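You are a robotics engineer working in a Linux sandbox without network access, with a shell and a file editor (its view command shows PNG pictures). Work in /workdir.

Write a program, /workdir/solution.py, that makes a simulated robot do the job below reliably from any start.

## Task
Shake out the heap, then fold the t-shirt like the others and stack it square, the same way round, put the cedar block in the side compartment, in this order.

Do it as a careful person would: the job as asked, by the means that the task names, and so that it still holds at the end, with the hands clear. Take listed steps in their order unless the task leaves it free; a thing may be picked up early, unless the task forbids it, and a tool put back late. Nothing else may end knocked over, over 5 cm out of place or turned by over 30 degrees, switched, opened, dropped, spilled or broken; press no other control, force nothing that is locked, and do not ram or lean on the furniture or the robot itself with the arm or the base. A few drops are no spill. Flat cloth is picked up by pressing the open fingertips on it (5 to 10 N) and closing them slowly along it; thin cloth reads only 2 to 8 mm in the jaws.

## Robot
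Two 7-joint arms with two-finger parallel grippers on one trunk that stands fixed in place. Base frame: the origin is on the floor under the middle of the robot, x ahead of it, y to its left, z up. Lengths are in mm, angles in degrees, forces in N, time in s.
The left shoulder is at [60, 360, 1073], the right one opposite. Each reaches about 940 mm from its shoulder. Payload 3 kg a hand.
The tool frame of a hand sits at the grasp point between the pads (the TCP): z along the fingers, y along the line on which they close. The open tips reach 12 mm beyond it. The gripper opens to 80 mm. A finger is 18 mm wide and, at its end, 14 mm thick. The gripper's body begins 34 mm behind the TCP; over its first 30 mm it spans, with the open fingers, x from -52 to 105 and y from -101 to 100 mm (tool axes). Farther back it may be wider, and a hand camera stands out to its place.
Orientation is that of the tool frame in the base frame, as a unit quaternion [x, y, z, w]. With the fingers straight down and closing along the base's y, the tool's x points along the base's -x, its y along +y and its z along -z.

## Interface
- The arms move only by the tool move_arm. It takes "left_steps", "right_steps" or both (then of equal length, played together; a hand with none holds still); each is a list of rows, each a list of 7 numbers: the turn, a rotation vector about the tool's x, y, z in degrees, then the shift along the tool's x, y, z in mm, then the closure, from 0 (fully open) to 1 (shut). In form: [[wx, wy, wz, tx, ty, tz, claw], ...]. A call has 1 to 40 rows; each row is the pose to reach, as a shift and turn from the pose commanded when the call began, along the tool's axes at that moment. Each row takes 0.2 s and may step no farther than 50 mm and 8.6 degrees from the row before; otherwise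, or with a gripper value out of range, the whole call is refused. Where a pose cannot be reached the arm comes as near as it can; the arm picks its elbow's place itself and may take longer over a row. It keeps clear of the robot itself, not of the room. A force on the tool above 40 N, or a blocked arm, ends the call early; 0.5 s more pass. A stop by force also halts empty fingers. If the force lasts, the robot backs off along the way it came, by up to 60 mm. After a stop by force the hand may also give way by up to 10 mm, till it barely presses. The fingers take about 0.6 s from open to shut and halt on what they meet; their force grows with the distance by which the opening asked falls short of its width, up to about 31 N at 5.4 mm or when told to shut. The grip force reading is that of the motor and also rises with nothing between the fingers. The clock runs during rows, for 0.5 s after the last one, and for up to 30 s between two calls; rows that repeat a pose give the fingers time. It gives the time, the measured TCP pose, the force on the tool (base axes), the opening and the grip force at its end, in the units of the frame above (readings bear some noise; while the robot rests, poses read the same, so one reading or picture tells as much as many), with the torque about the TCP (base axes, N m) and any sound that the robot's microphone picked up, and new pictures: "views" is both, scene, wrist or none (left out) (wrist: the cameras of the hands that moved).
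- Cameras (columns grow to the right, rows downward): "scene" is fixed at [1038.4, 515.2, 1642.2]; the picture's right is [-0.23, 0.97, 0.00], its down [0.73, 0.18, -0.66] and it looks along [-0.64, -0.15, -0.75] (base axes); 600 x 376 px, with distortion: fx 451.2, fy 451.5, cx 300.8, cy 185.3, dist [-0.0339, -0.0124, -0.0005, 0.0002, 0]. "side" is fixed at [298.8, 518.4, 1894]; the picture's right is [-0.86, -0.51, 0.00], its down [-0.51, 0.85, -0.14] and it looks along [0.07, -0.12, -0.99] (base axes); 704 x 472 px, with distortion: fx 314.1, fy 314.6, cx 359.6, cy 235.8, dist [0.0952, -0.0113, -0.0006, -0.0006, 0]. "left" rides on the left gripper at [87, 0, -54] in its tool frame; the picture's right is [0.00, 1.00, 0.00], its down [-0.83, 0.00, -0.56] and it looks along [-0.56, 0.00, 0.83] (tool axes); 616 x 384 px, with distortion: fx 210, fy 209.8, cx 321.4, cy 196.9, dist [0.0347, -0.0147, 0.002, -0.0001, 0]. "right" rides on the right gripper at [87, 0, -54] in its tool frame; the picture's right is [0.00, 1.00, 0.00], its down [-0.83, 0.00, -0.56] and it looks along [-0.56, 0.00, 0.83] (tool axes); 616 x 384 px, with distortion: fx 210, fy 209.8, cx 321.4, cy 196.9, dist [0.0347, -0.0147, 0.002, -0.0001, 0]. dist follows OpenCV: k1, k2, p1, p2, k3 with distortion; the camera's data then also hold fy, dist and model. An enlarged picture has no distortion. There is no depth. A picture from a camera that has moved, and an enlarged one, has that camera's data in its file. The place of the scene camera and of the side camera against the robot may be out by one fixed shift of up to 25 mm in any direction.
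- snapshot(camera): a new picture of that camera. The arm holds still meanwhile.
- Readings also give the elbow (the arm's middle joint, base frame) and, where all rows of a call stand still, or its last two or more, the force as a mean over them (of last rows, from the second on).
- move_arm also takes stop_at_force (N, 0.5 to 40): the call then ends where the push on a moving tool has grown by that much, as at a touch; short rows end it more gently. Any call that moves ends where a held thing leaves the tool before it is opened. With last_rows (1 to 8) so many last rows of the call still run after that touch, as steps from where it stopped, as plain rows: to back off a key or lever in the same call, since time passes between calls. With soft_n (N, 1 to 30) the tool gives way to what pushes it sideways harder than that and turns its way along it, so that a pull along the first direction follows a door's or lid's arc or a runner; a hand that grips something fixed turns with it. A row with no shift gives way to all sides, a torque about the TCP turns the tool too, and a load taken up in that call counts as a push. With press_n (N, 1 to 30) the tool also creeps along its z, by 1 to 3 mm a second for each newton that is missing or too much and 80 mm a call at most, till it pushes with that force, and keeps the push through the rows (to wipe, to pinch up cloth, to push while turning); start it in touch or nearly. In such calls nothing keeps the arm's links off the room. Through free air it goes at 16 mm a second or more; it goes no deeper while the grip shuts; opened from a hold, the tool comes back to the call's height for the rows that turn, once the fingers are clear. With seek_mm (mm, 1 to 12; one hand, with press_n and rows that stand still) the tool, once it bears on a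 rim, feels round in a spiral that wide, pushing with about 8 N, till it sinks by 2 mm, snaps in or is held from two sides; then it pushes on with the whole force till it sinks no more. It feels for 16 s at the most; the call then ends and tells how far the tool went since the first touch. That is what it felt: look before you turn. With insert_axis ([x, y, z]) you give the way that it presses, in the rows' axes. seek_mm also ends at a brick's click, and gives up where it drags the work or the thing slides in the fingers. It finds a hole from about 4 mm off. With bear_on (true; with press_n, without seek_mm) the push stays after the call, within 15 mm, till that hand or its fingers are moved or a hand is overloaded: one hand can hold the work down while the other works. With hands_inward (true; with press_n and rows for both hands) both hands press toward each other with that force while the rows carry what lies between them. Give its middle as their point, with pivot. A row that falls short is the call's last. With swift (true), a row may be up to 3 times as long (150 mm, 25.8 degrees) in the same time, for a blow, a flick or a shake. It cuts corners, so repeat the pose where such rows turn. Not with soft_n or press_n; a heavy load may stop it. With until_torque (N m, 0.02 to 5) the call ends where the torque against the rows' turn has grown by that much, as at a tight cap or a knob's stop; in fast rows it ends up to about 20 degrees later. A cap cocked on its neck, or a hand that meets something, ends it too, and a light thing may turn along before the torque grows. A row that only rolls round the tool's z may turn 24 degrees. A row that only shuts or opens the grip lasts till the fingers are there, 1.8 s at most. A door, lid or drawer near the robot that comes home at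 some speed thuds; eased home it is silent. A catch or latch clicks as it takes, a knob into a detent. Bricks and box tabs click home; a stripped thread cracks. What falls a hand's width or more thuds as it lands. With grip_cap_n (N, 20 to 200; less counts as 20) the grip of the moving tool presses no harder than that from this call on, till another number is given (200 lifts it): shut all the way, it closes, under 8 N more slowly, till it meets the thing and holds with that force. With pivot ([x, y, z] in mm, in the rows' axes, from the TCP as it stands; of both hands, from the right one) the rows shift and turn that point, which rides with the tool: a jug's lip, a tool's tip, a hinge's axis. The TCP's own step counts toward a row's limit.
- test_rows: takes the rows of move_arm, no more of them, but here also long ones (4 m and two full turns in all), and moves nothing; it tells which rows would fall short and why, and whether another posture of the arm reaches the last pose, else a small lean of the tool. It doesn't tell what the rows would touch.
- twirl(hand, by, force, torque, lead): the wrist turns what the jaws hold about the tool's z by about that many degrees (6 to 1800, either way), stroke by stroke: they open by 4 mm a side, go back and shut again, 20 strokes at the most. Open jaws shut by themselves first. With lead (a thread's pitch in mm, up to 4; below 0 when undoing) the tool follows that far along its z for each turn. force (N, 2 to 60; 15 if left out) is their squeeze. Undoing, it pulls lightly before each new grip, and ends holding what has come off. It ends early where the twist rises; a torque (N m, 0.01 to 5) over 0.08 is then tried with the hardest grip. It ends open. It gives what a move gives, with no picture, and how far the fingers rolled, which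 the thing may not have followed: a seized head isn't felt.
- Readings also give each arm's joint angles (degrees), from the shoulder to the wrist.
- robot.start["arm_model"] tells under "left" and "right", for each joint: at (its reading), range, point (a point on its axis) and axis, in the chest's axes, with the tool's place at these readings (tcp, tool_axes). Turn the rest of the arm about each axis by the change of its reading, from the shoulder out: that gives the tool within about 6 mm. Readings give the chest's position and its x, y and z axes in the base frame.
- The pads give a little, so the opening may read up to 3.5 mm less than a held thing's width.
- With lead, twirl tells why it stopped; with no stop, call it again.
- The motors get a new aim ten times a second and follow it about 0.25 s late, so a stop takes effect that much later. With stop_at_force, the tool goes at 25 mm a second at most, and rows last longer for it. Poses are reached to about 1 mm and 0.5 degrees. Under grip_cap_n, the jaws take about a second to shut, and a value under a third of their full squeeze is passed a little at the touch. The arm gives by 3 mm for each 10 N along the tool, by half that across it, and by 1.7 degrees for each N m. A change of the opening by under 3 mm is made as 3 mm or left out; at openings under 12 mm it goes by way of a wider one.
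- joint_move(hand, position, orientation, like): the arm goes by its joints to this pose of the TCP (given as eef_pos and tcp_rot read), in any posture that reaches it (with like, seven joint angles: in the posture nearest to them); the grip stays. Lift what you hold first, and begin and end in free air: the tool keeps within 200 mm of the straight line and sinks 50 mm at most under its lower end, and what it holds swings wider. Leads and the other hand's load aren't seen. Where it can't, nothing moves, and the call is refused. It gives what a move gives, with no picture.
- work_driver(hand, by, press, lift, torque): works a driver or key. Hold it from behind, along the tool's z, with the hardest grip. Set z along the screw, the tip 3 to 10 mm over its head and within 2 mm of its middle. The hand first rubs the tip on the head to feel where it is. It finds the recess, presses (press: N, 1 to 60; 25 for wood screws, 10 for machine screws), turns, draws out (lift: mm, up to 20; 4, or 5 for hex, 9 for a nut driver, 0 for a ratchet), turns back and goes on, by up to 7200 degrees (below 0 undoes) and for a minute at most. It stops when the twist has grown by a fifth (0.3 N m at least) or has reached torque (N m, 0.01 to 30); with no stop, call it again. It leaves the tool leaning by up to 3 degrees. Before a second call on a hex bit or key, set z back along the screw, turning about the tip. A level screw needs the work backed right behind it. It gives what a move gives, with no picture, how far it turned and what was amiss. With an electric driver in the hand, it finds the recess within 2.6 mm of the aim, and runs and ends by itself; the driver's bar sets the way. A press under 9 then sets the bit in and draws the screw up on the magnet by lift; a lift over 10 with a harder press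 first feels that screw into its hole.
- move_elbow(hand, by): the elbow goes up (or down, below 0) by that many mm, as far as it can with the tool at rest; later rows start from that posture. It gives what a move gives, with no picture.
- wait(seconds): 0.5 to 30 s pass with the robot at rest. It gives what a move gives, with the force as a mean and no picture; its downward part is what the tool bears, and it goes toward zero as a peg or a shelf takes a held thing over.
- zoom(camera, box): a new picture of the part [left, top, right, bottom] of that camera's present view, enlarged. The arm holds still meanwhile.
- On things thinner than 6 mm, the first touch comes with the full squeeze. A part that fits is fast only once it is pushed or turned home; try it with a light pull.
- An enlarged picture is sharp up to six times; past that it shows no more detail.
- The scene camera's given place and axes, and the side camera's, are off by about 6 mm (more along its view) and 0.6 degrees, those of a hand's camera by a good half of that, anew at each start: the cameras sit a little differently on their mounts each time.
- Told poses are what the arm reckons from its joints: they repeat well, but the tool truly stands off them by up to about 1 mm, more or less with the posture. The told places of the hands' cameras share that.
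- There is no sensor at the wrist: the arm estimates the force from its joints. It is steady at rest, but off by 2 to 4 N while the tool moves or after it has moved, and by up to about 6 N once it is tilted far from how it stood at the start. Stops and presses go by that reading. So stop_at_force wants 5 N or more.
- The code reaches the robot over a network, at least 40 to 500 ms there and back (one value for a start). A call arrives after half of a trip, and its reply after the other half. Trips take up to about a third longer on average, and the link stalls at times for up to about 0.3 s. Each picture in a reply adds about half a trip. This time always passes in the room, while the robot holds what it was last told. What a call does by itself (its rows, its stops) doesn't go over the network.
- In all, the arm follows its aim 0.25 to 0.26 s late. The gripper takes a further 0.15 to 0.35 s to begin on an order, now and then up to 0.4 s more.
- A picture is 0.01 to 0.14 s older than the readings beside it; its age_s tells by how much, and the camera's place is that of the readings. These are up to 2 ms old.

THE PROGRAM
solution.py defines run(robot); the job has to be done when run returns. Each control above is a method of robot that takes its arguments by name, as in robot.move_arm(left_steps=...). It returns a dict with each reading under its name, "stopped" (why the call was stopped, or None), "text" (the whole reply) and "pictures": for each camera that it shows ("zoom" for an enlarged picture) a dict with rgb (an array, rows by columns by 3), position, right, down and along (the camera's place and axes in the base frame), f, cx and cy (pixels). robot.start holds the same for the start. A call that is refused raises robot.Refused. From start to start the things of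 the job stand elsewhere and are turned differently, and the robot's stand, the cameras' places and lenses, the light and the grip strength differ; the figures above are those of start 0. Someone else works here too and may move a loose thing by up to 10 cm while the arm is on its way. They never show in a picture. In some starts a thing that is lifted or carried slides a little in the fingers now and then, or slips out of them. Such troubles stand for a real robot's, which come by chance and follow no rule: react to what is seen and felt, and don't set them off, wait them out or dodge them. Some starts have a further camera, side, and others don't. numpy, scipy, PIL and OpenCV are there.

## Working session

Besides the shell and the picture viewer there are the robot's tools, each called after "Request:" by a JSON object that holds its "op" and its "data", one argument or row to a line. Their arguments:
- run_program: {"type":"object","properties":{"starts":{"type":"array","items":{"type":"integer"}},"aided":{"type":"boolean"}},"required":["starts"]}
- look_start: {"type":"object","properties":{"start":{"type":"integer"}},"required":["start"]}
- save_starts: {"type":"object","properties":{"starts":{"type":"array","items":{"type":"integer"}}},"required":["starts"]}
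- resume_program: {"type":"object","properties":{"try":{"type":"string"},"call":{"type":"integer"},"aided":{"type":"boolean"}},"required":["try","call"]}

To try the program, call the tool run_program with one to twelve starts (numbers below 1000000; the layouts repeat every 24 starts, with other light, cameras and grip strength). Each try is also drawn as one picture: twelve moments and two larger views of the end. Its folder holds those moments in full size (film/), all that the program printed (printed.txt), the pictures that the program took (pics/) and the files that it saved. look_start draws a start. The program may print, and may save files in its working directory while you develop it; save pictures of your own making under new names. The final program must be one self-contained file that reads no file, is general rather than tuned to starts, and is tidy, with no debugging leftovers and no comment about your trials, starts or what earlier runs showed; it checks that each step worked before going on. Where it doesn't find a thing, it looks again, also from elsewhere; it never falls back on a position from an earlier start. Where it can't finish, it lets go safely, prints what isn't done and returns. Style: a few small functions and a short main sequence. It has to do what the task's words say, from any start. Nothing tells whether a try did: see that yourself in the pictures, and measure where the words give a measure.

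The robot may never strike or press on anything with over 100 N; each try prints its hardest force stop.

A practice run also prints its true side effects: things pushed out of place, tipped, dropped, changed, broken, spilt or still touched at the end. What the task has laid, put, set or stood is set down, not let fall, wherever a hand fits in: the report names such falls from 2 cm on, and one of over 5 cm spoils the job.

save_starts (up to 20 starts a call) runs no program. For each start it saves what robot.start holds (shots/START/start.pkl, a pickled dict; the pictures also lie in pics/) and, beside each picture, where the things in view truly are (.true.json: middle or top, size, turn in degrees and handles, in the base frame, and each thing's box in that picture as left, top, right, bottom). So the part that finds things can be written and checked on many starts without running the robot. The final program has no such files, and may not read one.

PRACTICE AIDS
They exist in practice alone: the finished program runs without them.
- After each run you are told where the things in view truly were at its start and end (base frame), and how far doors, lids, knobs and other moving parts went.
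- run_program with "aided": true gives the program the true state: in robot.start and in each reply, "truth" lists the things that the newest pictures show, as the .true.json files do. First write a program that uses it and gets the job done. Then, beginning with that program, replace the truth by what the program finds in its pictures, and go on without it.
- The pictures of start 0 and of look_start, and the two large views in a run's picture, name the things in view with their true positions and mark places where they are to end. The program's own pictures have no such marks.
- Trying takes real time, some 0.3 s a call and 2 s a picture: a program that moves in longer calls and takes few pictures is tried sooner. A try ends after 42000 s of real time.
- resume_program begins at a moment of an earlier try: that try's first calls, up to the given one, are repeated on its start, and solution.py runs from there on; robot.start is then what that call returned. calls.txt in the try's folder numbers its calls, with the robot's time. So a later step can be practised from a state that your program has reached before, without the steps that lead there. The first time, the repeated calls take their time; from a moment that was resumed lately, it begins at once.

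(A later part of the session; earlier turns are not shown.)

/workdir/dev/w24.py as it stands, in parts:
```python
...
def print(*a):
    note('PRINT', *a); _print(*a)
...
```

```bash
cd /workdir && cat tmp/h5.py; python3 tmp/h5.py 019 023 024 2>&1 | tail -90 | cut -c1-200
```

```text
import sys,re,glob,numpy as np
exec(open('/workdir/dev/core.py').read())
def truth(l):
    m=re.search(r'\[\[.*\]\] \[.*?\]',l)
    if m: return np.array(re.findall(r'-?\d+',m[0]),float).reshape(5,3)
def hands(l): return {h:(np.array(p.split(),float),float(o),np.array(j.split(),float)) for h,p,o,j in re.findall(r'([LR])\[(.*?)\].*? o([\d.]+) j\[(.*?)\]',l)}
NM=['H0','H1','S2','S3','N']; out=[]
for run in sys.argv[1:]:
  for d in sorted(glob.glob(f'runs/{run}_start*')):
    n=d.split('start')[1]; L=open(d+'/log.txt').read().split('\n')
    for j,l in enumerate(L):
        if not l.startswith('tip right'): continue
        i=max(k for k in range(j) if L[k].startswith(('site','tip','AGAIN')))
        if not L[i].startswith('site'): continue
        site=np.array(re.findall(r'-?[\d.]+',L[i].split(']')[0]),float); seg=L[i:j]
        st=[(truth(seg[m-1]),*list(hands(x).items())[0]) for m,x in enumerate(seg) if m and len(hands(x))==1 and truth(seg[m-1]) is not None]
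        if len(st)<3: continue
        T,h,(p,o,jj)=st[-2]; Th,_,(ph,_,_)=st[1]
        dd=norm(Th-ph); k=np.argsort(dd)[:2]; low=np.argsort(Th[:4,2])[:2]
        pick=np.array(re.findall(r'-?[\d.]+',l)[:2],float); T3=truth(L[j-1]); e=norm(T3[:4,:2]-pick); c=np.argmin(e)
        off=(T[low[0]]-p)[:2]
        out.append((e[low[0]],f'{run}:{n:>3} {h} hold '+','.join(f'{NM[q]} {dd[q]:3.0f}' for q in k)+' | lowest '+','.join(f'{NM[q]} {ph[2]-Th[q,2]:3.0f}' for q in low)+f' | hand z {p[2]-780:3.0f} tip z {T[low[0],2]-780:3.0f} off/drag {wrap(heading(off)-site[2]):5.0f} {norm(off):3.0f} | pick-lowest {e[low[0]]:3.0f} nearest {NM[c]} {e[c]:3.0f}'))
for _,s in sorted(out): print(s)
024:228 R hold S3  90,N 131 | lowest H1 467,H0 367 | hand z 470 tip z   3 off/drag   155  38 | pick-lowest  15 nearest H1  15
024:231 L hold S2  66,N 160 | lowest H0 493,S3 402 | hand z 470 tip z   2 off/drag  -142  67 | pick-lowest  16 nearest H0  16
019:169 L hold N  76,S2 162 | lowest H0 438,H1 382 | hand z 516 tip z  90 off/drag   112 126 | pick-lowest  16 nearest H0  16
024:227 R hold S2 109,N 129 | lowest H0 252,H1 247 | hand z 229 tip z   1 off/drag  -176  61 | pick-lowest  16 nearest H0  16
019:168 L hold S3 173,H0 183 | lowest S2 418,H1 354 | hand z 516 tip z  86 off/drag    41  43 | pick-lowest  16 nearest S2  16
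024:228 L hold S2  97,N 140 | lowest H0 475,S3 369 | hand z 469 tip z  34 off/drag   -84  85 | pick-lowest  18 nearest H0  18
019:176 R hold S2 113,H1 124 | lowest H0 240,S3 132 | hand z 276 tip z  35 off/drag   175  49 | pick-lowest  18 nearest H0  18
023:200 L hold N  62,S2 156 | lowest H0 440,H1 381 | hand z 471 tip z  32 off/drag   153  36 | pick-lowest  19 nearest H0  19
024:224 L hold N  25,S2 217 | lowest H0 465,H1 443 | hand z 470 tip z   5 off/drag    87  48 | pick-lowest  19 nearest H0  19
023:193 R hold S2 105,N 128 | lowest H0 252,H1 243 | hand z 232 tip z   2 off/drag  -143  51 | pick-lowest  19 nearest H0  19
024:218 L hold S2  97,N 124 | lowest H0 475,S3 363 | hand z 468 tip z   4 off/drag   -59  26 | pick-lowest  19 nearest H0  19
023:197 R hold S2 106,N 130 | lowest H0 242,H1 149 | hand z 232 tip z   2 off/drag  -160  31 | pick-lowest  19 nearest H0  19
019:169 L hold S2  79,N 255 | lowest H0 454,S3 444 | hand z 515 tip z  60 off/drag   131  41 | pick-lowest  19 nearest H0  19
024:239 R hold S2 111,N 129 | lowest H0 236,H1 140 | hand z 228 tip z   2 off/drag  -130  50 | pick-lowest  19 nearest H0  19
023:207 L hold S2  68,N 153 | lowest H0 492,S3 387 | hand z 469 tip z -20 off/drag   -86  37 | pick-lowest  19 nearest H0  19
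024:221 R hold S2 106,N 128 | lowest H0 243,H1 132 | hand z 229 tip z   2 off/drag  -163  41 | pick-lowest  19 nearest H0  19
023:206 R hold S2 115,S3 138 | lowest H0 236,H1 152 | hand z 229 tip z   2 off/drag  -147  38 | pick-lowest  19 nearest H0  19
019:177 R hold S2 103,N 128 | lowest H0 245,H1 143 | hand z 275 tip z  28 off/drag   174  37 | pick-lowest  20 nearest H0  20
024:231 R hold S2 109,N 130 | lowest H0 246,H1 246 | hand z 229 tip z   1 off/drag  -138  67 | pick-lowest  20 nearest H0  20
024:230 R hold S2 106,N 129 | lowest H0 246,H1 155 | hand z 229 tip z   2 off/drag  -143  43 | pick-lowest  20 nearest H0  20
023:196 R hold S2 108,N 130 | lowest H0 242,H1 142 | hand z 227 tip z   2 off/drag  -143  65 | pick-lowest  20 nearest H0  20
023:203 L hold S2  47,N 209 | lowest H0 505,S3 445 | hand z 469 tip z  40 off/drag   -96  17 | pick-lowest  20 nearest H0  20
023:200 L hold S2 109,N 120 | lowest H0 450,H1 357 | hand z 468 tip z  25 off/drag  -154  30 | pick-lowest  20 nearest H0  20
019:181 R hold S2  99,N 122 | lowest H0 228,S3 136 | hand z 276 tip z  46 off/drag   149  57 | pick-lowest  21 nearest H0  21
023:205 R hold S2  94,N 129 | lowest H0 243,S3 150 | hand z 232 tip z  10 off/drag   136  80 | pick-lowest  21 nearest H0  21
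023:196 L hold N  92,S2 128 | lowest H0 417,H1 349 | hand z 469 tip z  57 off/drag   -12  83 | pick-lowest  21 nearest H0  21
023:192 L hold S2  20,N 231 | lowest H0 495,S3 463 | hand z 470 tip z -29 off/drag   -64   7 | pick-lowest  21 nearest H0  21
024:218 L hold S2  87,N 127 | lowest H0 470,H1 372 | hand z 469 tip z   9 off/drag   176  57 | pick-lowest  21 nearest H0  21
019:171 L hold S2  96,H1 103 | lowest H0 232,S3 122 | hand z 274 tip z  64 off/drag  -163  87 | pick-lowest  21 nearest H0  21
019:169 R hold S2 112,N 131 | lowest H0 253,H1 244 | hand z 274 tip z  20 off/drag  -142  36 | pick-lowest  21 nearest H1  10
019:172 L hold S2  90,N 143 | lowest H0 494,S3 381 | hand z 514 tip z  27 off/drag    91  46 | pick-lowest  21 nearest H0  21
019:172 L hold N 104,S2 130 | lowest H0 450,H1 384 | hand z 514 tip z  78 off/drag  -178 101 | pick-lowest  21 nearest H0  21
024:239 L hold S2 106,N 117 | lowest H0 478,H1 372 | hand z 469 tip z   2 off/drag  -133  26 | pick-lowest  21 nearest H0  21
023:204 R hold S2 102,H1 109 | lowest H0 229,S3 103 | hand z 230 tip z   2 off/drag   -89  53 | pick-lowest  22 nearest H0  22
024:239 L hold N  79,S2 154 | lowest H0 455,H1 396 | hand z 471 tip z  20 off/drag   -25  47 | pick-lowest  22 nearest H0  22
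023:205 L hold S2  96,N 149 | lowest H0 475,S3 381 | hand z 470 tip z   2 off/drag  -119  71 | pick-lowest  22 nearest H0  22
019:178 R hold S2 104,N 131 | lowest H0 246,H1 241 | hand z 272 tip z  26 off/drag  -133  47 | pick-lowest  22 nearest H1   6
024:228 R hold S2  98,H1 107 | lowest H0 233,S3 108 | hand z 229 tip z  -5 off/drag  -145  47 | pick-lowest  22 nearest H0  22
024:219 L hold S2  98,N 123 | lowest H0 238,H1 233 | hand z 229 tip z   6 off/drag  -158  65 | pick-lowest  22 nearest H1   4
019:183 R hold S2  99,H1 113 | lowest H0 242,S3 109 | hand z 274 tip z  30 off/drag  -131  49 | pick-lowest  22 nearest H0  22
019:172 R hold S2 102,N 129 | lowest H0 251,H1 239 | hand z 274 tip z  21 off/drag  -118  45 | pick-lowest  23 nearest H1  21
019:170 R hold S2 103,N 128 | lowest H0 249,H1 243 | hand z 277 tip z  27 off/drag  -115  26 | pick-lowest  23 nearest H1   7
019:183 L hold S2 100,N 142 | lowest H0 484,S3 377 | hand z 515 tip z  30 off/drag   159  35 | pick-lowest  23 nearest H0  23
023:194 R hold S2 102,N 126 | lowest H0 253,H1 241 | hand z 226 tip z   2 off/drag  -124  47 | pick-lowest  23 nearest H0  23
023:206 L hold N  55,S3 155 | lowest H1 451,H0 403 | hand z 470 tip z  19 off/drag  -165  28 | pick-lowest  23 nearest H1  23
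024:218 R hold S2  99,N 126 | lowest H0 252,H1 246 | hand z 229 tip z   2 off/drag  -114  44 | pick-lowest  24 nearest H0  24
023:193 L hold S2 102,N 131 | lowest H0 481,H1 378 | hand z 470 tip z  -9 off/drag   161  34 | pick-lowest  24 nearest H0  24
023:200 R hold S2  95,N 125 | lowest H0 252,S3 148 | hand z 226 tip z   1 off/drag   157  43 | pick-lowest  24 nearest H0  24
023:207 R hold S2 101,N 121 | lowest H0 244,H1 237 | hand z 231 tip z   1 off/drag  -127  87 | pick-lowest  25 nearest H1  11
023:195 L hold S2  85,N 117 | lowest H0 246,H1 239 | hand z 230 tip z   2 off/drag  -162  72 | pick-lowest  25 nearest H1  15
019:179 R hold S2  99,N 131 | lowest H0 258,H1 253 | hand z 273 tip z  23 off/drag  -131  77 | pick-lowest  25 nearest H1  15
024:216 L hold S2  89,N 121 | lowest H0 242,H1 239 | hand z 230 tip z   1 off/drag  -173  43 | pick-lowest  26 nearest H1  14
024:227 L hold S2  83,N 154 | lowest H0 485,S3 387 | hand z 469 tip z  19 off/drag   152  61 | pick-lowest  26 nearest H0  26
024:224 R hold S2  87,N 120 | lowest H0 253,S3 148 | hand z 229 tip z   1 off/drag   163  52 | pick-lowest  26 nearest H0  26
024:230 L hold S2  96,N 154 | lowest H0 498,S3 385 | hand z 468 tip z   3 off/drag   179  81 | pick-lowest  26 nearest H0  26
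019:178 L hold S2  42,N 212 | lowest H0 508,S3 447 | hand z 514 tip z  14 off/drag   111  71 | pick-lowest  27 nearest H0  27
024:220 R hold S2  96,N 119 | lowest H0 251,H1 240 | hand z 230 tip z   1 off/drag  -127  68 | pick-lowest  27 nearest H1  26
023:205 L hold N 117,S2 174 | lowest H0 425,H1 381 | hand z 470 tip z  48 off/drag  -147 113 | pick-lowest  28 nearest H0  28
019:177 L hold S3  23,N 227 | lowest H1 483,S2 453 | hand z 514 tip z  27 off/drag   159  55 | pick-lowest  28 nearest H1  28
019:181 L hold H1  20,H0 306 | lowest S3 492,S2 342 | hand z 530 tip z  37 off/drag   165  75 | pick-lowest  29 nearest S3  29
023:195 L hold N  56,S2 194 | lowest H0 450,H1 411 | hand z 469 tip z  30 off/drag  -152  97 | pick-lowest  31 nearest H0  31
024:217 R hold S2  95,N 125 | lowest H0 256,H1 247 | hand z 229 tip z   1 off/drag  -153  36 | pick-lowest  32 nearest H0  32
023:194 L hold N  81,S2 159 | lowest H0 434,H1 370 | hand z 471 tip z  36 off/drag   -56  20 | pick-lowest  33 nearest H0  33
019:170 L hold S3  55,N 180 | lowest H1 486,S2 426 | hand z 515 tip z  31 off/drag   106  56 | pick-lowest  33 nearest H1  33
023:204 L hold N  99,S2 156 | lowest H0 447,H1 386 | hand z 469 tip z  47 off/drag  -102  38 | pick-lowest  36 nearest H0  36
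019:178 L hold S2  71,N 176 | lowest H0 457,S3 393 | hand z 515 tip z  58 off/drag    85  13 | pick-lowest  37 nearest H0  37
019:181 R hold S2  60,N 129 | lowest H0 209,S3 208 | hand z 273 tip z  63 off/drag   149  16 | pick-lowest  38 nearest S3   8
024:216 L hold H0 130,H1 189 | lowest S2 418,S3 392 | hand z 470 tip z  54 off/drag  -148  44 | pick-lowest  39 nearest S2  39
019:179 L hold N  60,S2 186 | lowest H0 454,H1 407 | hand z 515 tip z  68 off/drag    74  65 | pick-lowest  39 nearest H1  21
023:204 R hold S3  74,N 159 | lowest H1 453,S2 371 | hand z 469 tip z  12 off/drag    43  35 | pick-lowest  42 nearest S2  33
024:216 L hold N   7,S2 238 | lowest H1 442,H0 436 | hand z 469 tip z  27 off/drag   -76  26 | pick-lowest  47 nearest H1  47
019:170 L hold S3  28,N 170 | lowest H1 408,H0 331 | hand z 515 tip z 108 off/drag    85  35 | pick-lowest  48 nearest H1  48
024:221 L hold N 184,H1 256 | lowest H0 278,S3 265 | hand z 469 tip z 194 off/drag    76  55 | pick-lowest  49 nearest H0  49
019:168 L hold S2  82,N 114 | lowest H0 254,H1 244 | hand z 274 tip z  16 off/drag     9  47 | pick-lowest  50 nearest H1  21
019:171 L hold N  90,S2 213 | lowest H0 453,H1 415 | hand z 513 tip z  70 off/drag  -177 120 | pick-lowest  51 nearest H0  51
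023:203 R hold S3  46,N 232 | lowest H1 477,S2 454 | hand z 470 tip z   2 off/drag    45 106 | pick-lowest  53 nearest S2   4
019:177 L hold S3  22,N 235 | lowest H1 495,S2 456 | hand z 515 tip z  19 off/drag   137  81 | pick-lowest  54 nearest H1  54
019:176 R hold H1  79,S2 232 | lowest S3 454,H0 320 | hand z 514 tip z  57 off/drag  -134  84 | pick-lowest  58 nearest S3  58
019:173 L hold S2  17,N 241 | lowest H0 506,S3 467 | hand z 516 tip z   8 off/drag    97  70 | pick-lowest  62 nearest S3  52
019:178 R hold H0  87,H1 224 | lowest S2 412,S3 302 | hand z 516 tip z  99 off/drag   150  36 | pick-lowest  62 nearest S2  62
019:168 L hold S3   6,N 262 | lowest H1 517,S2 488 | hand z 514 tip z   2 off/drag    50  67 | pick-lowest  68 nearest S2  42
023:192 L hold S2  82,N 121 | lowest H0 244,H1 239 | hand z 231 tip z   0 off/drag   168  60 | pick-lowest  69 nearest H0  69
023:192 L hold H1 111,N 153 | lowest S3 301,H0 298 | hand z 470 tip z 153 off/drag   138  84 | pick-lowest  69 nearest S3  69
024:224 L hold N  31,S3 130 | lowest H1 375,H0 349 | hand z 471 tip z  96 off/drag   -20  34 | pick-lowest  73 nearest H1  73
019:176 L hold N  70,S2 186 | lowest H0 390,H1 386 | hand z 529 tip z 126 off/drag    85  96 | pick-lowest  83 nearest H1  19
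023:203 R hold H0  19,H1 278 | lowest S2 496,S3 328 | hand z 470 tip z -19 off/drag   -32  53 | pick-lowest  84 nearest S2  84
019:170 L hold S3 199,N 210 | lowest H1 305,S2 282 | hand z 514 tip z 208 off/drag  -165  83 | pick-lowest  90 nearest H1  90
019:173 R hold H0  61,S2 113 | lowest H1 119,S3 114 | hand z 274 tip z 154 off/drag     9  16 | pick-lowest  91 nearest S2  50
019:177 L hold N  59,S2 149 | lowest H0 410,H1 389 | hand z 513 tip z  65 off/drag    81 102 | pick-lowest 100 nearest H1  28
023:206 L hold N  22,S2  36 | lowest H0 366,H1 355 | hand z 470 tip z  95 off/drag    65  99 | pick-lowest 101 nearest H1  85
```

```bash
cd /workdir && cat > tmp/h7.py <<'E'
import sys,re,glob,numpy as np
norm=lambda v:np.linalg.norm(v,axis=-1)
def truth(l):
    m=re.search(r'\[\[.*\]\] \[.*?\]',l)
    if m: return np.array(re.findall(r'-?\d+',m[0]),float).reshape(5,3)
def hands(l): return {h:(np.array(p.split(),float),float(o),np.array(f.split(),float)) for h,p,f,o in re.findall(r'([LR])\[(.*?)\] F\[(.*?)\] o([\d.]+)',l)}
NM=['H0','H1','S2','S3','N']; out=[]
for run in sys.argv[1:]:
  for d in sorted(glob.glob(f'runs/{run}_start*')):
    n=d.split('start')[1]; L=open(d+'/log.txt').read().split('\n')
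    for f,l in enumerate(L):
        if not l.startswith('flat'): continue
        s=max(k for k in range(f) if L[k].startswith('site')); ts=[k for k in range(s,f) if L[k].startswith('taut')]
        if not ts: continue
        k=max(k for k in range(s,ts[-1]) if len(hands(L[k]))==2 and truth(L[k-1]) is not None)
        T,H=truth(L[k-1]),hands(L[k]); txt=''
        for h in 'RL':
            dd=norm(T-H[h][0]); q=np.argsort(dd)[:3]; txt+=f' {h} o{H[h][1]}:'+','.join(f'{NM[i]} {dd[i]:3.0f}' for i in q)
        first=[x.split()[2] for x in L[max(k for k in range(s) if L[k].startswith('site')):s] if x.startswith('taut')]
        res=next((x[:32] for x in L[f:] if x.startswith(('AGAIN','neck'))),'')
        out.append((int(L[ts[-1]].split()[2]),f'{run}:{n:>3} diag {first[-1:]} {txt} gap {L[ts[0]].split()[1]} taut {[L[k].split()[2] for k in ts]} {l[:9]} {res[:4] if res.startswith("neck") else res[6:]}'))
for _,s in sorted(out): print(s)
E
python3 tmp/h7.py 019 023 024 2>&1 | tail -80
```

```text
Traceback (most recent call last):
  File "/workdir/tmp/h7.py", line 15, in <module>
    k=max(k for k in range(s,ts[-1]) if len(hands(L[k]))==2 and truth(L[k-1]) is not None)
ValueError: max() iterable argument is empty
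```

```bash
cd /workdir && python3 - <<'E'
s=open('tmp/h7.py').read()
s=s.replace("k=max(k for k in range(s,ts[-1]) if len(hands(L[k]))==2 and truth(L[k-1]) is not None)","k=max((k for k in range(s,ts[-1]) if len(hands(L[k]))==2 and truth(L[k-1]) is not None),default=None)\n        if k is None: continue")
open('tmp/h7.py','w').write(s)
E
python3 tmp/h7.py 019 023 024 2>&1 | tail -80
```

```text
019:173 diag ['490']  R o2.1:H0  89,H1 254,S3 259 L o4.2:N  37,H1  71,H0 208 gap 274 taut ['330'] flat 0.37 the shirt does not lie fla
019:172 diag ['500']  R o2.7:H0  13,H1 298,S3 317 L o2.3:S3 110,N 145,H0 298 gap 311 taut ['343'] flat 0.91 neck
019:173 diag ['493']  R o2.8:H1  16,S2 290,H0 304 L o3.8:S2  44,N 181,H1 270 gap 284 taut ['344'] flat 0.89 the shirt lies the wrong w
024:221 diag ['508']  R o2.9:H0  12,H1 275,S3 292 L o2.9:S3  96,H1  99,N 160 gap 272 taut ['342', '346'] flat 0.45 the shirt does not lie fla
019:178 diag ['508']  R o2.7:H0  35,S3 280,H1 300 L o3.2:N  78,S3 173,H0 270 gap 295 taut ['351'] flat 0.74 the shirt does not lie fla
024:218 diag ['505']  R o3.1:H0  23,S3 263,H1 267 L o2.8:N 122,S3 131,H0 242 gap 257 taut ['348', '352'] flat 0.73 the shirt does not lie fla
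019:170 diag ['501']  R o2.8:H1  22,H0 263,S2 279 L o3.6:S2  30,S3 157,H0 194 gap 278 taut ['354'] flat 0.36 the shirt does not lie fla
024:227 diag ['489']  R o3.1:H0  19,H1 259,S3 264 L o3.1:S3  29,N 202,H0 289 gap 271 taut ['347', '354'] flat 0.81 neck
019:173 diag ['504']  R o2.4:H0  16,H1 269,S3 283 L o2.4:S3 101,H1 116,N 157 gap 276 taut ['356'] flat 0.42 the shirt does not lie fla
019:177 diag ['487']  R o2.2:H1  83,H0 234,S2 285 L o4.0:S2  11,H0 145,N 236 gap 291 taut ['361'] flat 0.47 the shirt does not lie fla
019:176 diag ['489']  R o3.7:S3  87,N 155,H0 298 L o3.1:H0  18,S3 262,H1 289 gap 309 taut ['362'] flat 0.87 the shirt lies the wrong w
023:197 diag ['491']  R o6.2:H0  21,H1 272,S3 293 L o2.9:N  88,S3 146,H0 268 gap 271 taut ['356', '362'] flat 0.91 neck
019:169 diag ['509']  R o3.4:H0  13,H1 289,S3 315 L o3.0:S3 114,N 116,H0 319 gap 322 taut ['364'] flat 0.86 neck
024:228 diag ['494']  R o3.5:H0   6,H1 246,S3 283 L o3.4:S3  81,H1  92,N 163 gap 262 taut ['352', '362', '365'] flat 0.5  the shirt does not lie fla
024:231 diag ['504']  R o2.9:H0  19,S3 244,H1 302 L o3.2:S3  86,N 145,H0 267 gap 276 taut ['365'] flat 0.9  neck
019:172 diag ['494']  R o3.0:H0  21,H1 283,S3 320 L o2.7:N 107,S3 144,H0 298 gap 311 taut ['366'] flat 0.88 neck
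024:216 diag ['508']  R o1.8:H1 136,H0 192,S2 353 L o2.1:H0 180,H1 238,S3 302 gap 274 taut ['366'] flat 0.74 the shirt does not lie fla
019:183 diag ['509']  R o3.5:H0  15,S3 267,H1 284 L o2.2:N 129,S3 148,H0 295 gap 308 taut ['367'] flat 0.83 neck
023:196 diag ['505']  R o2.4:H0  22,H1 256,S3 320 L o2.4:H1 115,S2 228,H0 267 gap 274 taut ['350', '361', '367'] flat 0.8  the shirt lies the wrong w
024:218 diag ['507']  R o3.2:H0  14,H1 193,S3 285 L o2.2:N 126,S3 135,S2 362 gap 251 taut ['367'] flat 0.82 the shirt lies the wrong w
023:194 diag ['502']  R o3.9:H0  24,H1 292,S3 302 L o3.4:S3  79,N 151,H0 281 gap 277 taut ['365', '368'] flat 0.9  neck
023:193 diag ['510']  R o4.4:H0  20,H1 266,S3 298 L o3.2:S3  57,N 182,H0 307 gap 297 taut ['370'] flat 0.88 neck
023:197 diag ['498']  R o3.5:H0  13,S3 262,H1 281 L o2.6:S3 104,N 139,H0 271 gap 276 taut ['370'] flat 0.86 neck
024:220 diag ['507']  R o3.4:H0  18,H1 280,S3 323 L o2.9:S3 113,N 136,H0 303 gap 302 taut ['372'] flat 0.9  neck
024:239 diag ['508']  R o3.4:H0  20,H1 293,S3 299 L o2.9:S3 117,N 119,H0 264 gap 269 taut ['360', '372'] flat 0.89 neck
023:203 diag ['485']  R o3.6:H0  15,H1 253,S2 282 L o2.1:S2 155,H1 200,H0 267 gap 270 taut ['373'] flat 0.74 the shirt does not lie fla
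023:204 diag ['469']  R o3.0:H0  64,H1 231,S3 255 L o4.6:S3  41,N 164,H0 271 gap 273 taut ['373'] flat 0.85 the shirt lies the wrong w
024:231 diag ['509']  R o3.4:H0  16,H1 291,S3 320 L o3.6:N 101,S3 120,H0 294 gap 300 taut ['373'] flat 0.88 neck
024:220 diag ['508']  R o3.1:H0  13,H1 267,S3 290 L o3.6:H1  56,S3 117,N 122 gap 278 taut ['374'] flat 0.9  neck
019:171 diag ['487']  R o3.2:H0  17,H1 272,S3 287 L o2.5:N  94,S3 158,S2 328 gap 274 taut ['377'] flat 0.8  neck
023:207 diag ['509']  R o3.5:H0  25,H1 231,S3 314 L o2.2:N  91,H1 103,S3 153 gap 300 taut ['377'] flat 0.85 the hem does not lie flat 
024:217 diag ['505']  R o3.0:H0   5,H1 289,S3 315 L o2.3:N 117,S3 123,H0 275 gap 279 taut ['378'] flat 0.87 neck
024:230 diag ['489']  R o2.8:H0  25,H1 270,S3 283 L o2.4:S3  90,N 169,H0 259 gap 275 taut ['379'] flat 0.89 neck
024:228 diag ['508']  R o4.0:H1  21,H0 265,S2 322 L o3.2:N 114,S2 130,H1 307 gap 303 taut ['381'] flat 0.86 the shirt lies the wrong w
023:207 diag ['509']  R o3.2:H0  29,H1 278,S3 291 L o2.6:N  91,S3 143,H0 297 gap 297 taut ['382'] flat 0.84 neck
024:218 diag ['510']  R o2.8:H0  14,H1 270,S3 315 L o3.2:S3 124,N 125,H1 271 gap 303 taut ['382'] flat 0.84 the hem does not lie flat 
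019:179 diag ['507']  R o3.6:H0  17,H1 268,S3 290 L o2.3:N 115,S3 147,H0 299 gap 315 taut ['384'] flat 0.84 neck
019:169 diag ['509']  R o2.3:H0  26,H1 310,S3 331 L o3.0:S3 103,N 149,H0 323 gap 323 taut ['385'] flat 0.83 neck
023:200 diag ['510']  R o1.8:H0  52,H1 262,S3 293 L o3.3:S3  15,N 235,H0 294 gap 295 taut ['385'] flat 0.79 the hem does not lie flat 
024:228 diag ['509']  R o3.4:H0  17,H1 273,S3 301 L o3.0:S3 126,N 126,H0 293 gap 292 taut ['385'] flat 0.86 neck
019:177 diag ['509']  R o2.9:H0  17,H1 283,S3 323 L o2.5:N 119,S3 143,H0 295 gap 313 taut ['386'] flat 0.83 neck
019:179 diag ['509']  R o2.6:H0  13,H1 282,S3 315 L o3.6:N 102,S3 152,H0 314 gap 324 taut ['386'] flat 0.82 neck
023:194 diag ['508']  R o4.2:H0  16,H1 271,S3 317 L o2.5:N 121,S3 137,H0 294 gap 301 taut ['388'] flat 0.89 neck
023:195 diag ['508']  R o3.5:H0  20,H1 271,S3 348 L o3.0:S3 123,N 124,S2 361 gap 296 taut ['389'] flat 0.88 neck
024:216 diag ['504']  R o3.6:S2  33,N 117,H1 373 L o2.7:S3  14,N 274,H0 299 gap 276 taut ['389'] flat 0.8  the collar does not show [
024:224 diag ['509']  R o3.1:H0  19,H1 200,S3 313 L o2.2:N 124,S3 129,H1 155 gap 291 taut ['389'] flat 0.86 neck
019:181 diag ['490']  R o3.1:H0  25,H1 293,S3 323 L o2.6:S3  95,N 135,H0 279 gap 310 taut ['390'] flat 0.9  neck
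023:193 diag ['510']  R o2.9:H0   8,H1 281,S3 320 L o2.0:N  90,S3 147,H1 275 gap 312 taut ['390'] flat 0.79 the hem does not lie flat 
023:196 diag ['509']  R o2.8:H0  15,H1 281,S3 318 L o1.8:N 111,S3 159,H0 304 gap 309 taut ['391'] flat 0.84 neck
023:206 diag ['510']  R o1.9:H0  18,H1 300,S3 343 L o3.4:S3 100,N 142,H0 307 gap 320 taut ['391'] flat 0.9  neck
023:195 diag ['508']  R o2.7:H0  21,H1 255,S3 329 L o2.6:N 102,S3 144,S2 348 gap 308 taut ['394'] flat 0.88 neck
023:200 diag ['509']  R o4.2:H0  24,H1 278,S3 328 L o2.4:N  86,S3 166,H0 287 gap 305 taut ['394'] flat 0.86 neck
019:171 diag ['500']  R o3.6:H0  15,H1 278,S3 347 L o2.5:S3 116,N 131,S2 368 gap 296 taut ['396'] flat 0.88 neck
023:203 diag ['508']  R o3.9:H0  11,H1 252,S3 294 L o3.3:N  86,S3 169,H0 306 gap 306 taut ['396'] flat 0.79 the collar does not show [
023:204 diag ['477']  R o1.9:H0 133,H1 203,S3 281 L o4.2:S3  26,N 192,H0 296 gap 291 taut ['397'] flat 0.73 the shirt does not lie fla
024:239 diag ['509']  R o2.9:H0  16,H1 281,S3 322 L o3.1:S3 128,N 132,H0 305 gap 310 taut ['397'] flat 0.88 neck
024:219 diag ['509']  R o3.4:H0  21,H1 260,S3 331 L o2.2:N 116,S3 136,S2 362 gap 302 taut ['398'] flat 0.88 neck
023:203 diag ['509']  R o2.1:S2 101,N 135,S3 314 L o1.8:S3  38,N 215,H0 337 gap 298 taut ['399'] flat 0.81 the collar does not show [
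023:205 diag ['504']  R o3.6:H0  17,H1 242,S3 314 L o2.4:N 124,S3 127,H0 281 gap 287 taut ['399'] flat 0.77 the shirt does not lie fla
023:205 diag ['509']  R o3.1:H0  14,H1 297,S3 331 L o2.7:N 101,S3 144,H0 306 gap 314 taut ['399'] flat 0.89 neck
024:230 diag ['509']  R o2.5:H0   6,H1 283,S3 340 L o2.9:N 107,S3 132,H0 330 gap 327 taut ['400'] flat 0.86 neck
019:176 diag ['509']  R o1.9:H0  12,H1 321,S3 336 L o2.2:S3  96,N 161,H0 314 gap 330 taut ['402'] flat 0.85 neck
024:227 diag ['510']  R o3.1:H0  11,H1 277,S3 324 L o3.4:N 118,S3 139,H0 318 gap 317 taut ['402'] flat 0.85 neck
019:178 diag ['488']  R o3.2:S2  64,N 186,S3 324 L o3.2:S3  25,N 215,H0 319 gap 326 taut ['407'] flat 0.85 the shirt lies the wrong w
023:192 diag ['489']  R o4.0:H0  68,H1 196,S3 257 L o2.3:N  15,H1 225,S3 241 gap 263 taut ['411'] flat 0.46 the shirt does not lie fla
019:171 diag ['506']  R o3.2:H0  29,H1 250,S3 347 L o2.9:N  98,S3 140,S2 336 gap 312 taut ['413'] flat 0.83 the hem does not lie flat 
019:173 diag ['498']  R o4.2:S3  18,N 209,H0 319 L o3.1:S2  47,N 195,S3 305 gap 316 taut ['413'] flat 0.82 the collar does not show [
019:170 diag ['509']  R o2.4:H0  17,H1 280,S3 292 L o1.6:N 125,S3 145,H0 319 gap 331 taut ['415'] flat 0.88 neck
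023:192 diag ['456']  R o3.8:S3  58,N 186,H0 290 L o3.2:H1  62,H0 229,S2 340 gap 274 taut ['417'] flat 0.66 the shirt does not lie fla
023:204 diag ['504']  R o2.3:H1  20,H0 270,S3 307 L o3.8:S3  68,N 232,H0 252 gap 301 taut ['428'] flat 0.64 the shirt does not lie fla
019:178 diag ['478']  R o3.0:S3  15,N 242,H0 341 L o3.2:S2   3,N 236,H1 357 gap 390 taut ['429'] flat 0.72 the shirt does not lie fla
019:176 diag ['467']  R o3.4:H1  11,H0 297,S2 334 L o2.8:S3 108,N 123,H0 353 gap 390 taut ['430'] flat 0.53 the shirt does not lie fla
019:178 diag ['456']  R o3.2:H0  22,H1 295,S3 325 L o4.6:S2  91,N 142,H1 347 gap 390 taut ['431'] flat 0.48 the shirt does not lie fla
019:178 diag ['480']  R o4.1:H0  17,H1 269,S3 347 L o3.0:S2  43,N 181,H1 319 gap 390 taut ['431'] flat 0.43 the shirt does not lie fla
019:181 diag ['483']  R o3.9:S3  16,N 244,H0 327 L o2.3:S2  18,N 233,H1 353 gap 390 taut ['432'] flat 0.71 the shirt does not lie fla
```

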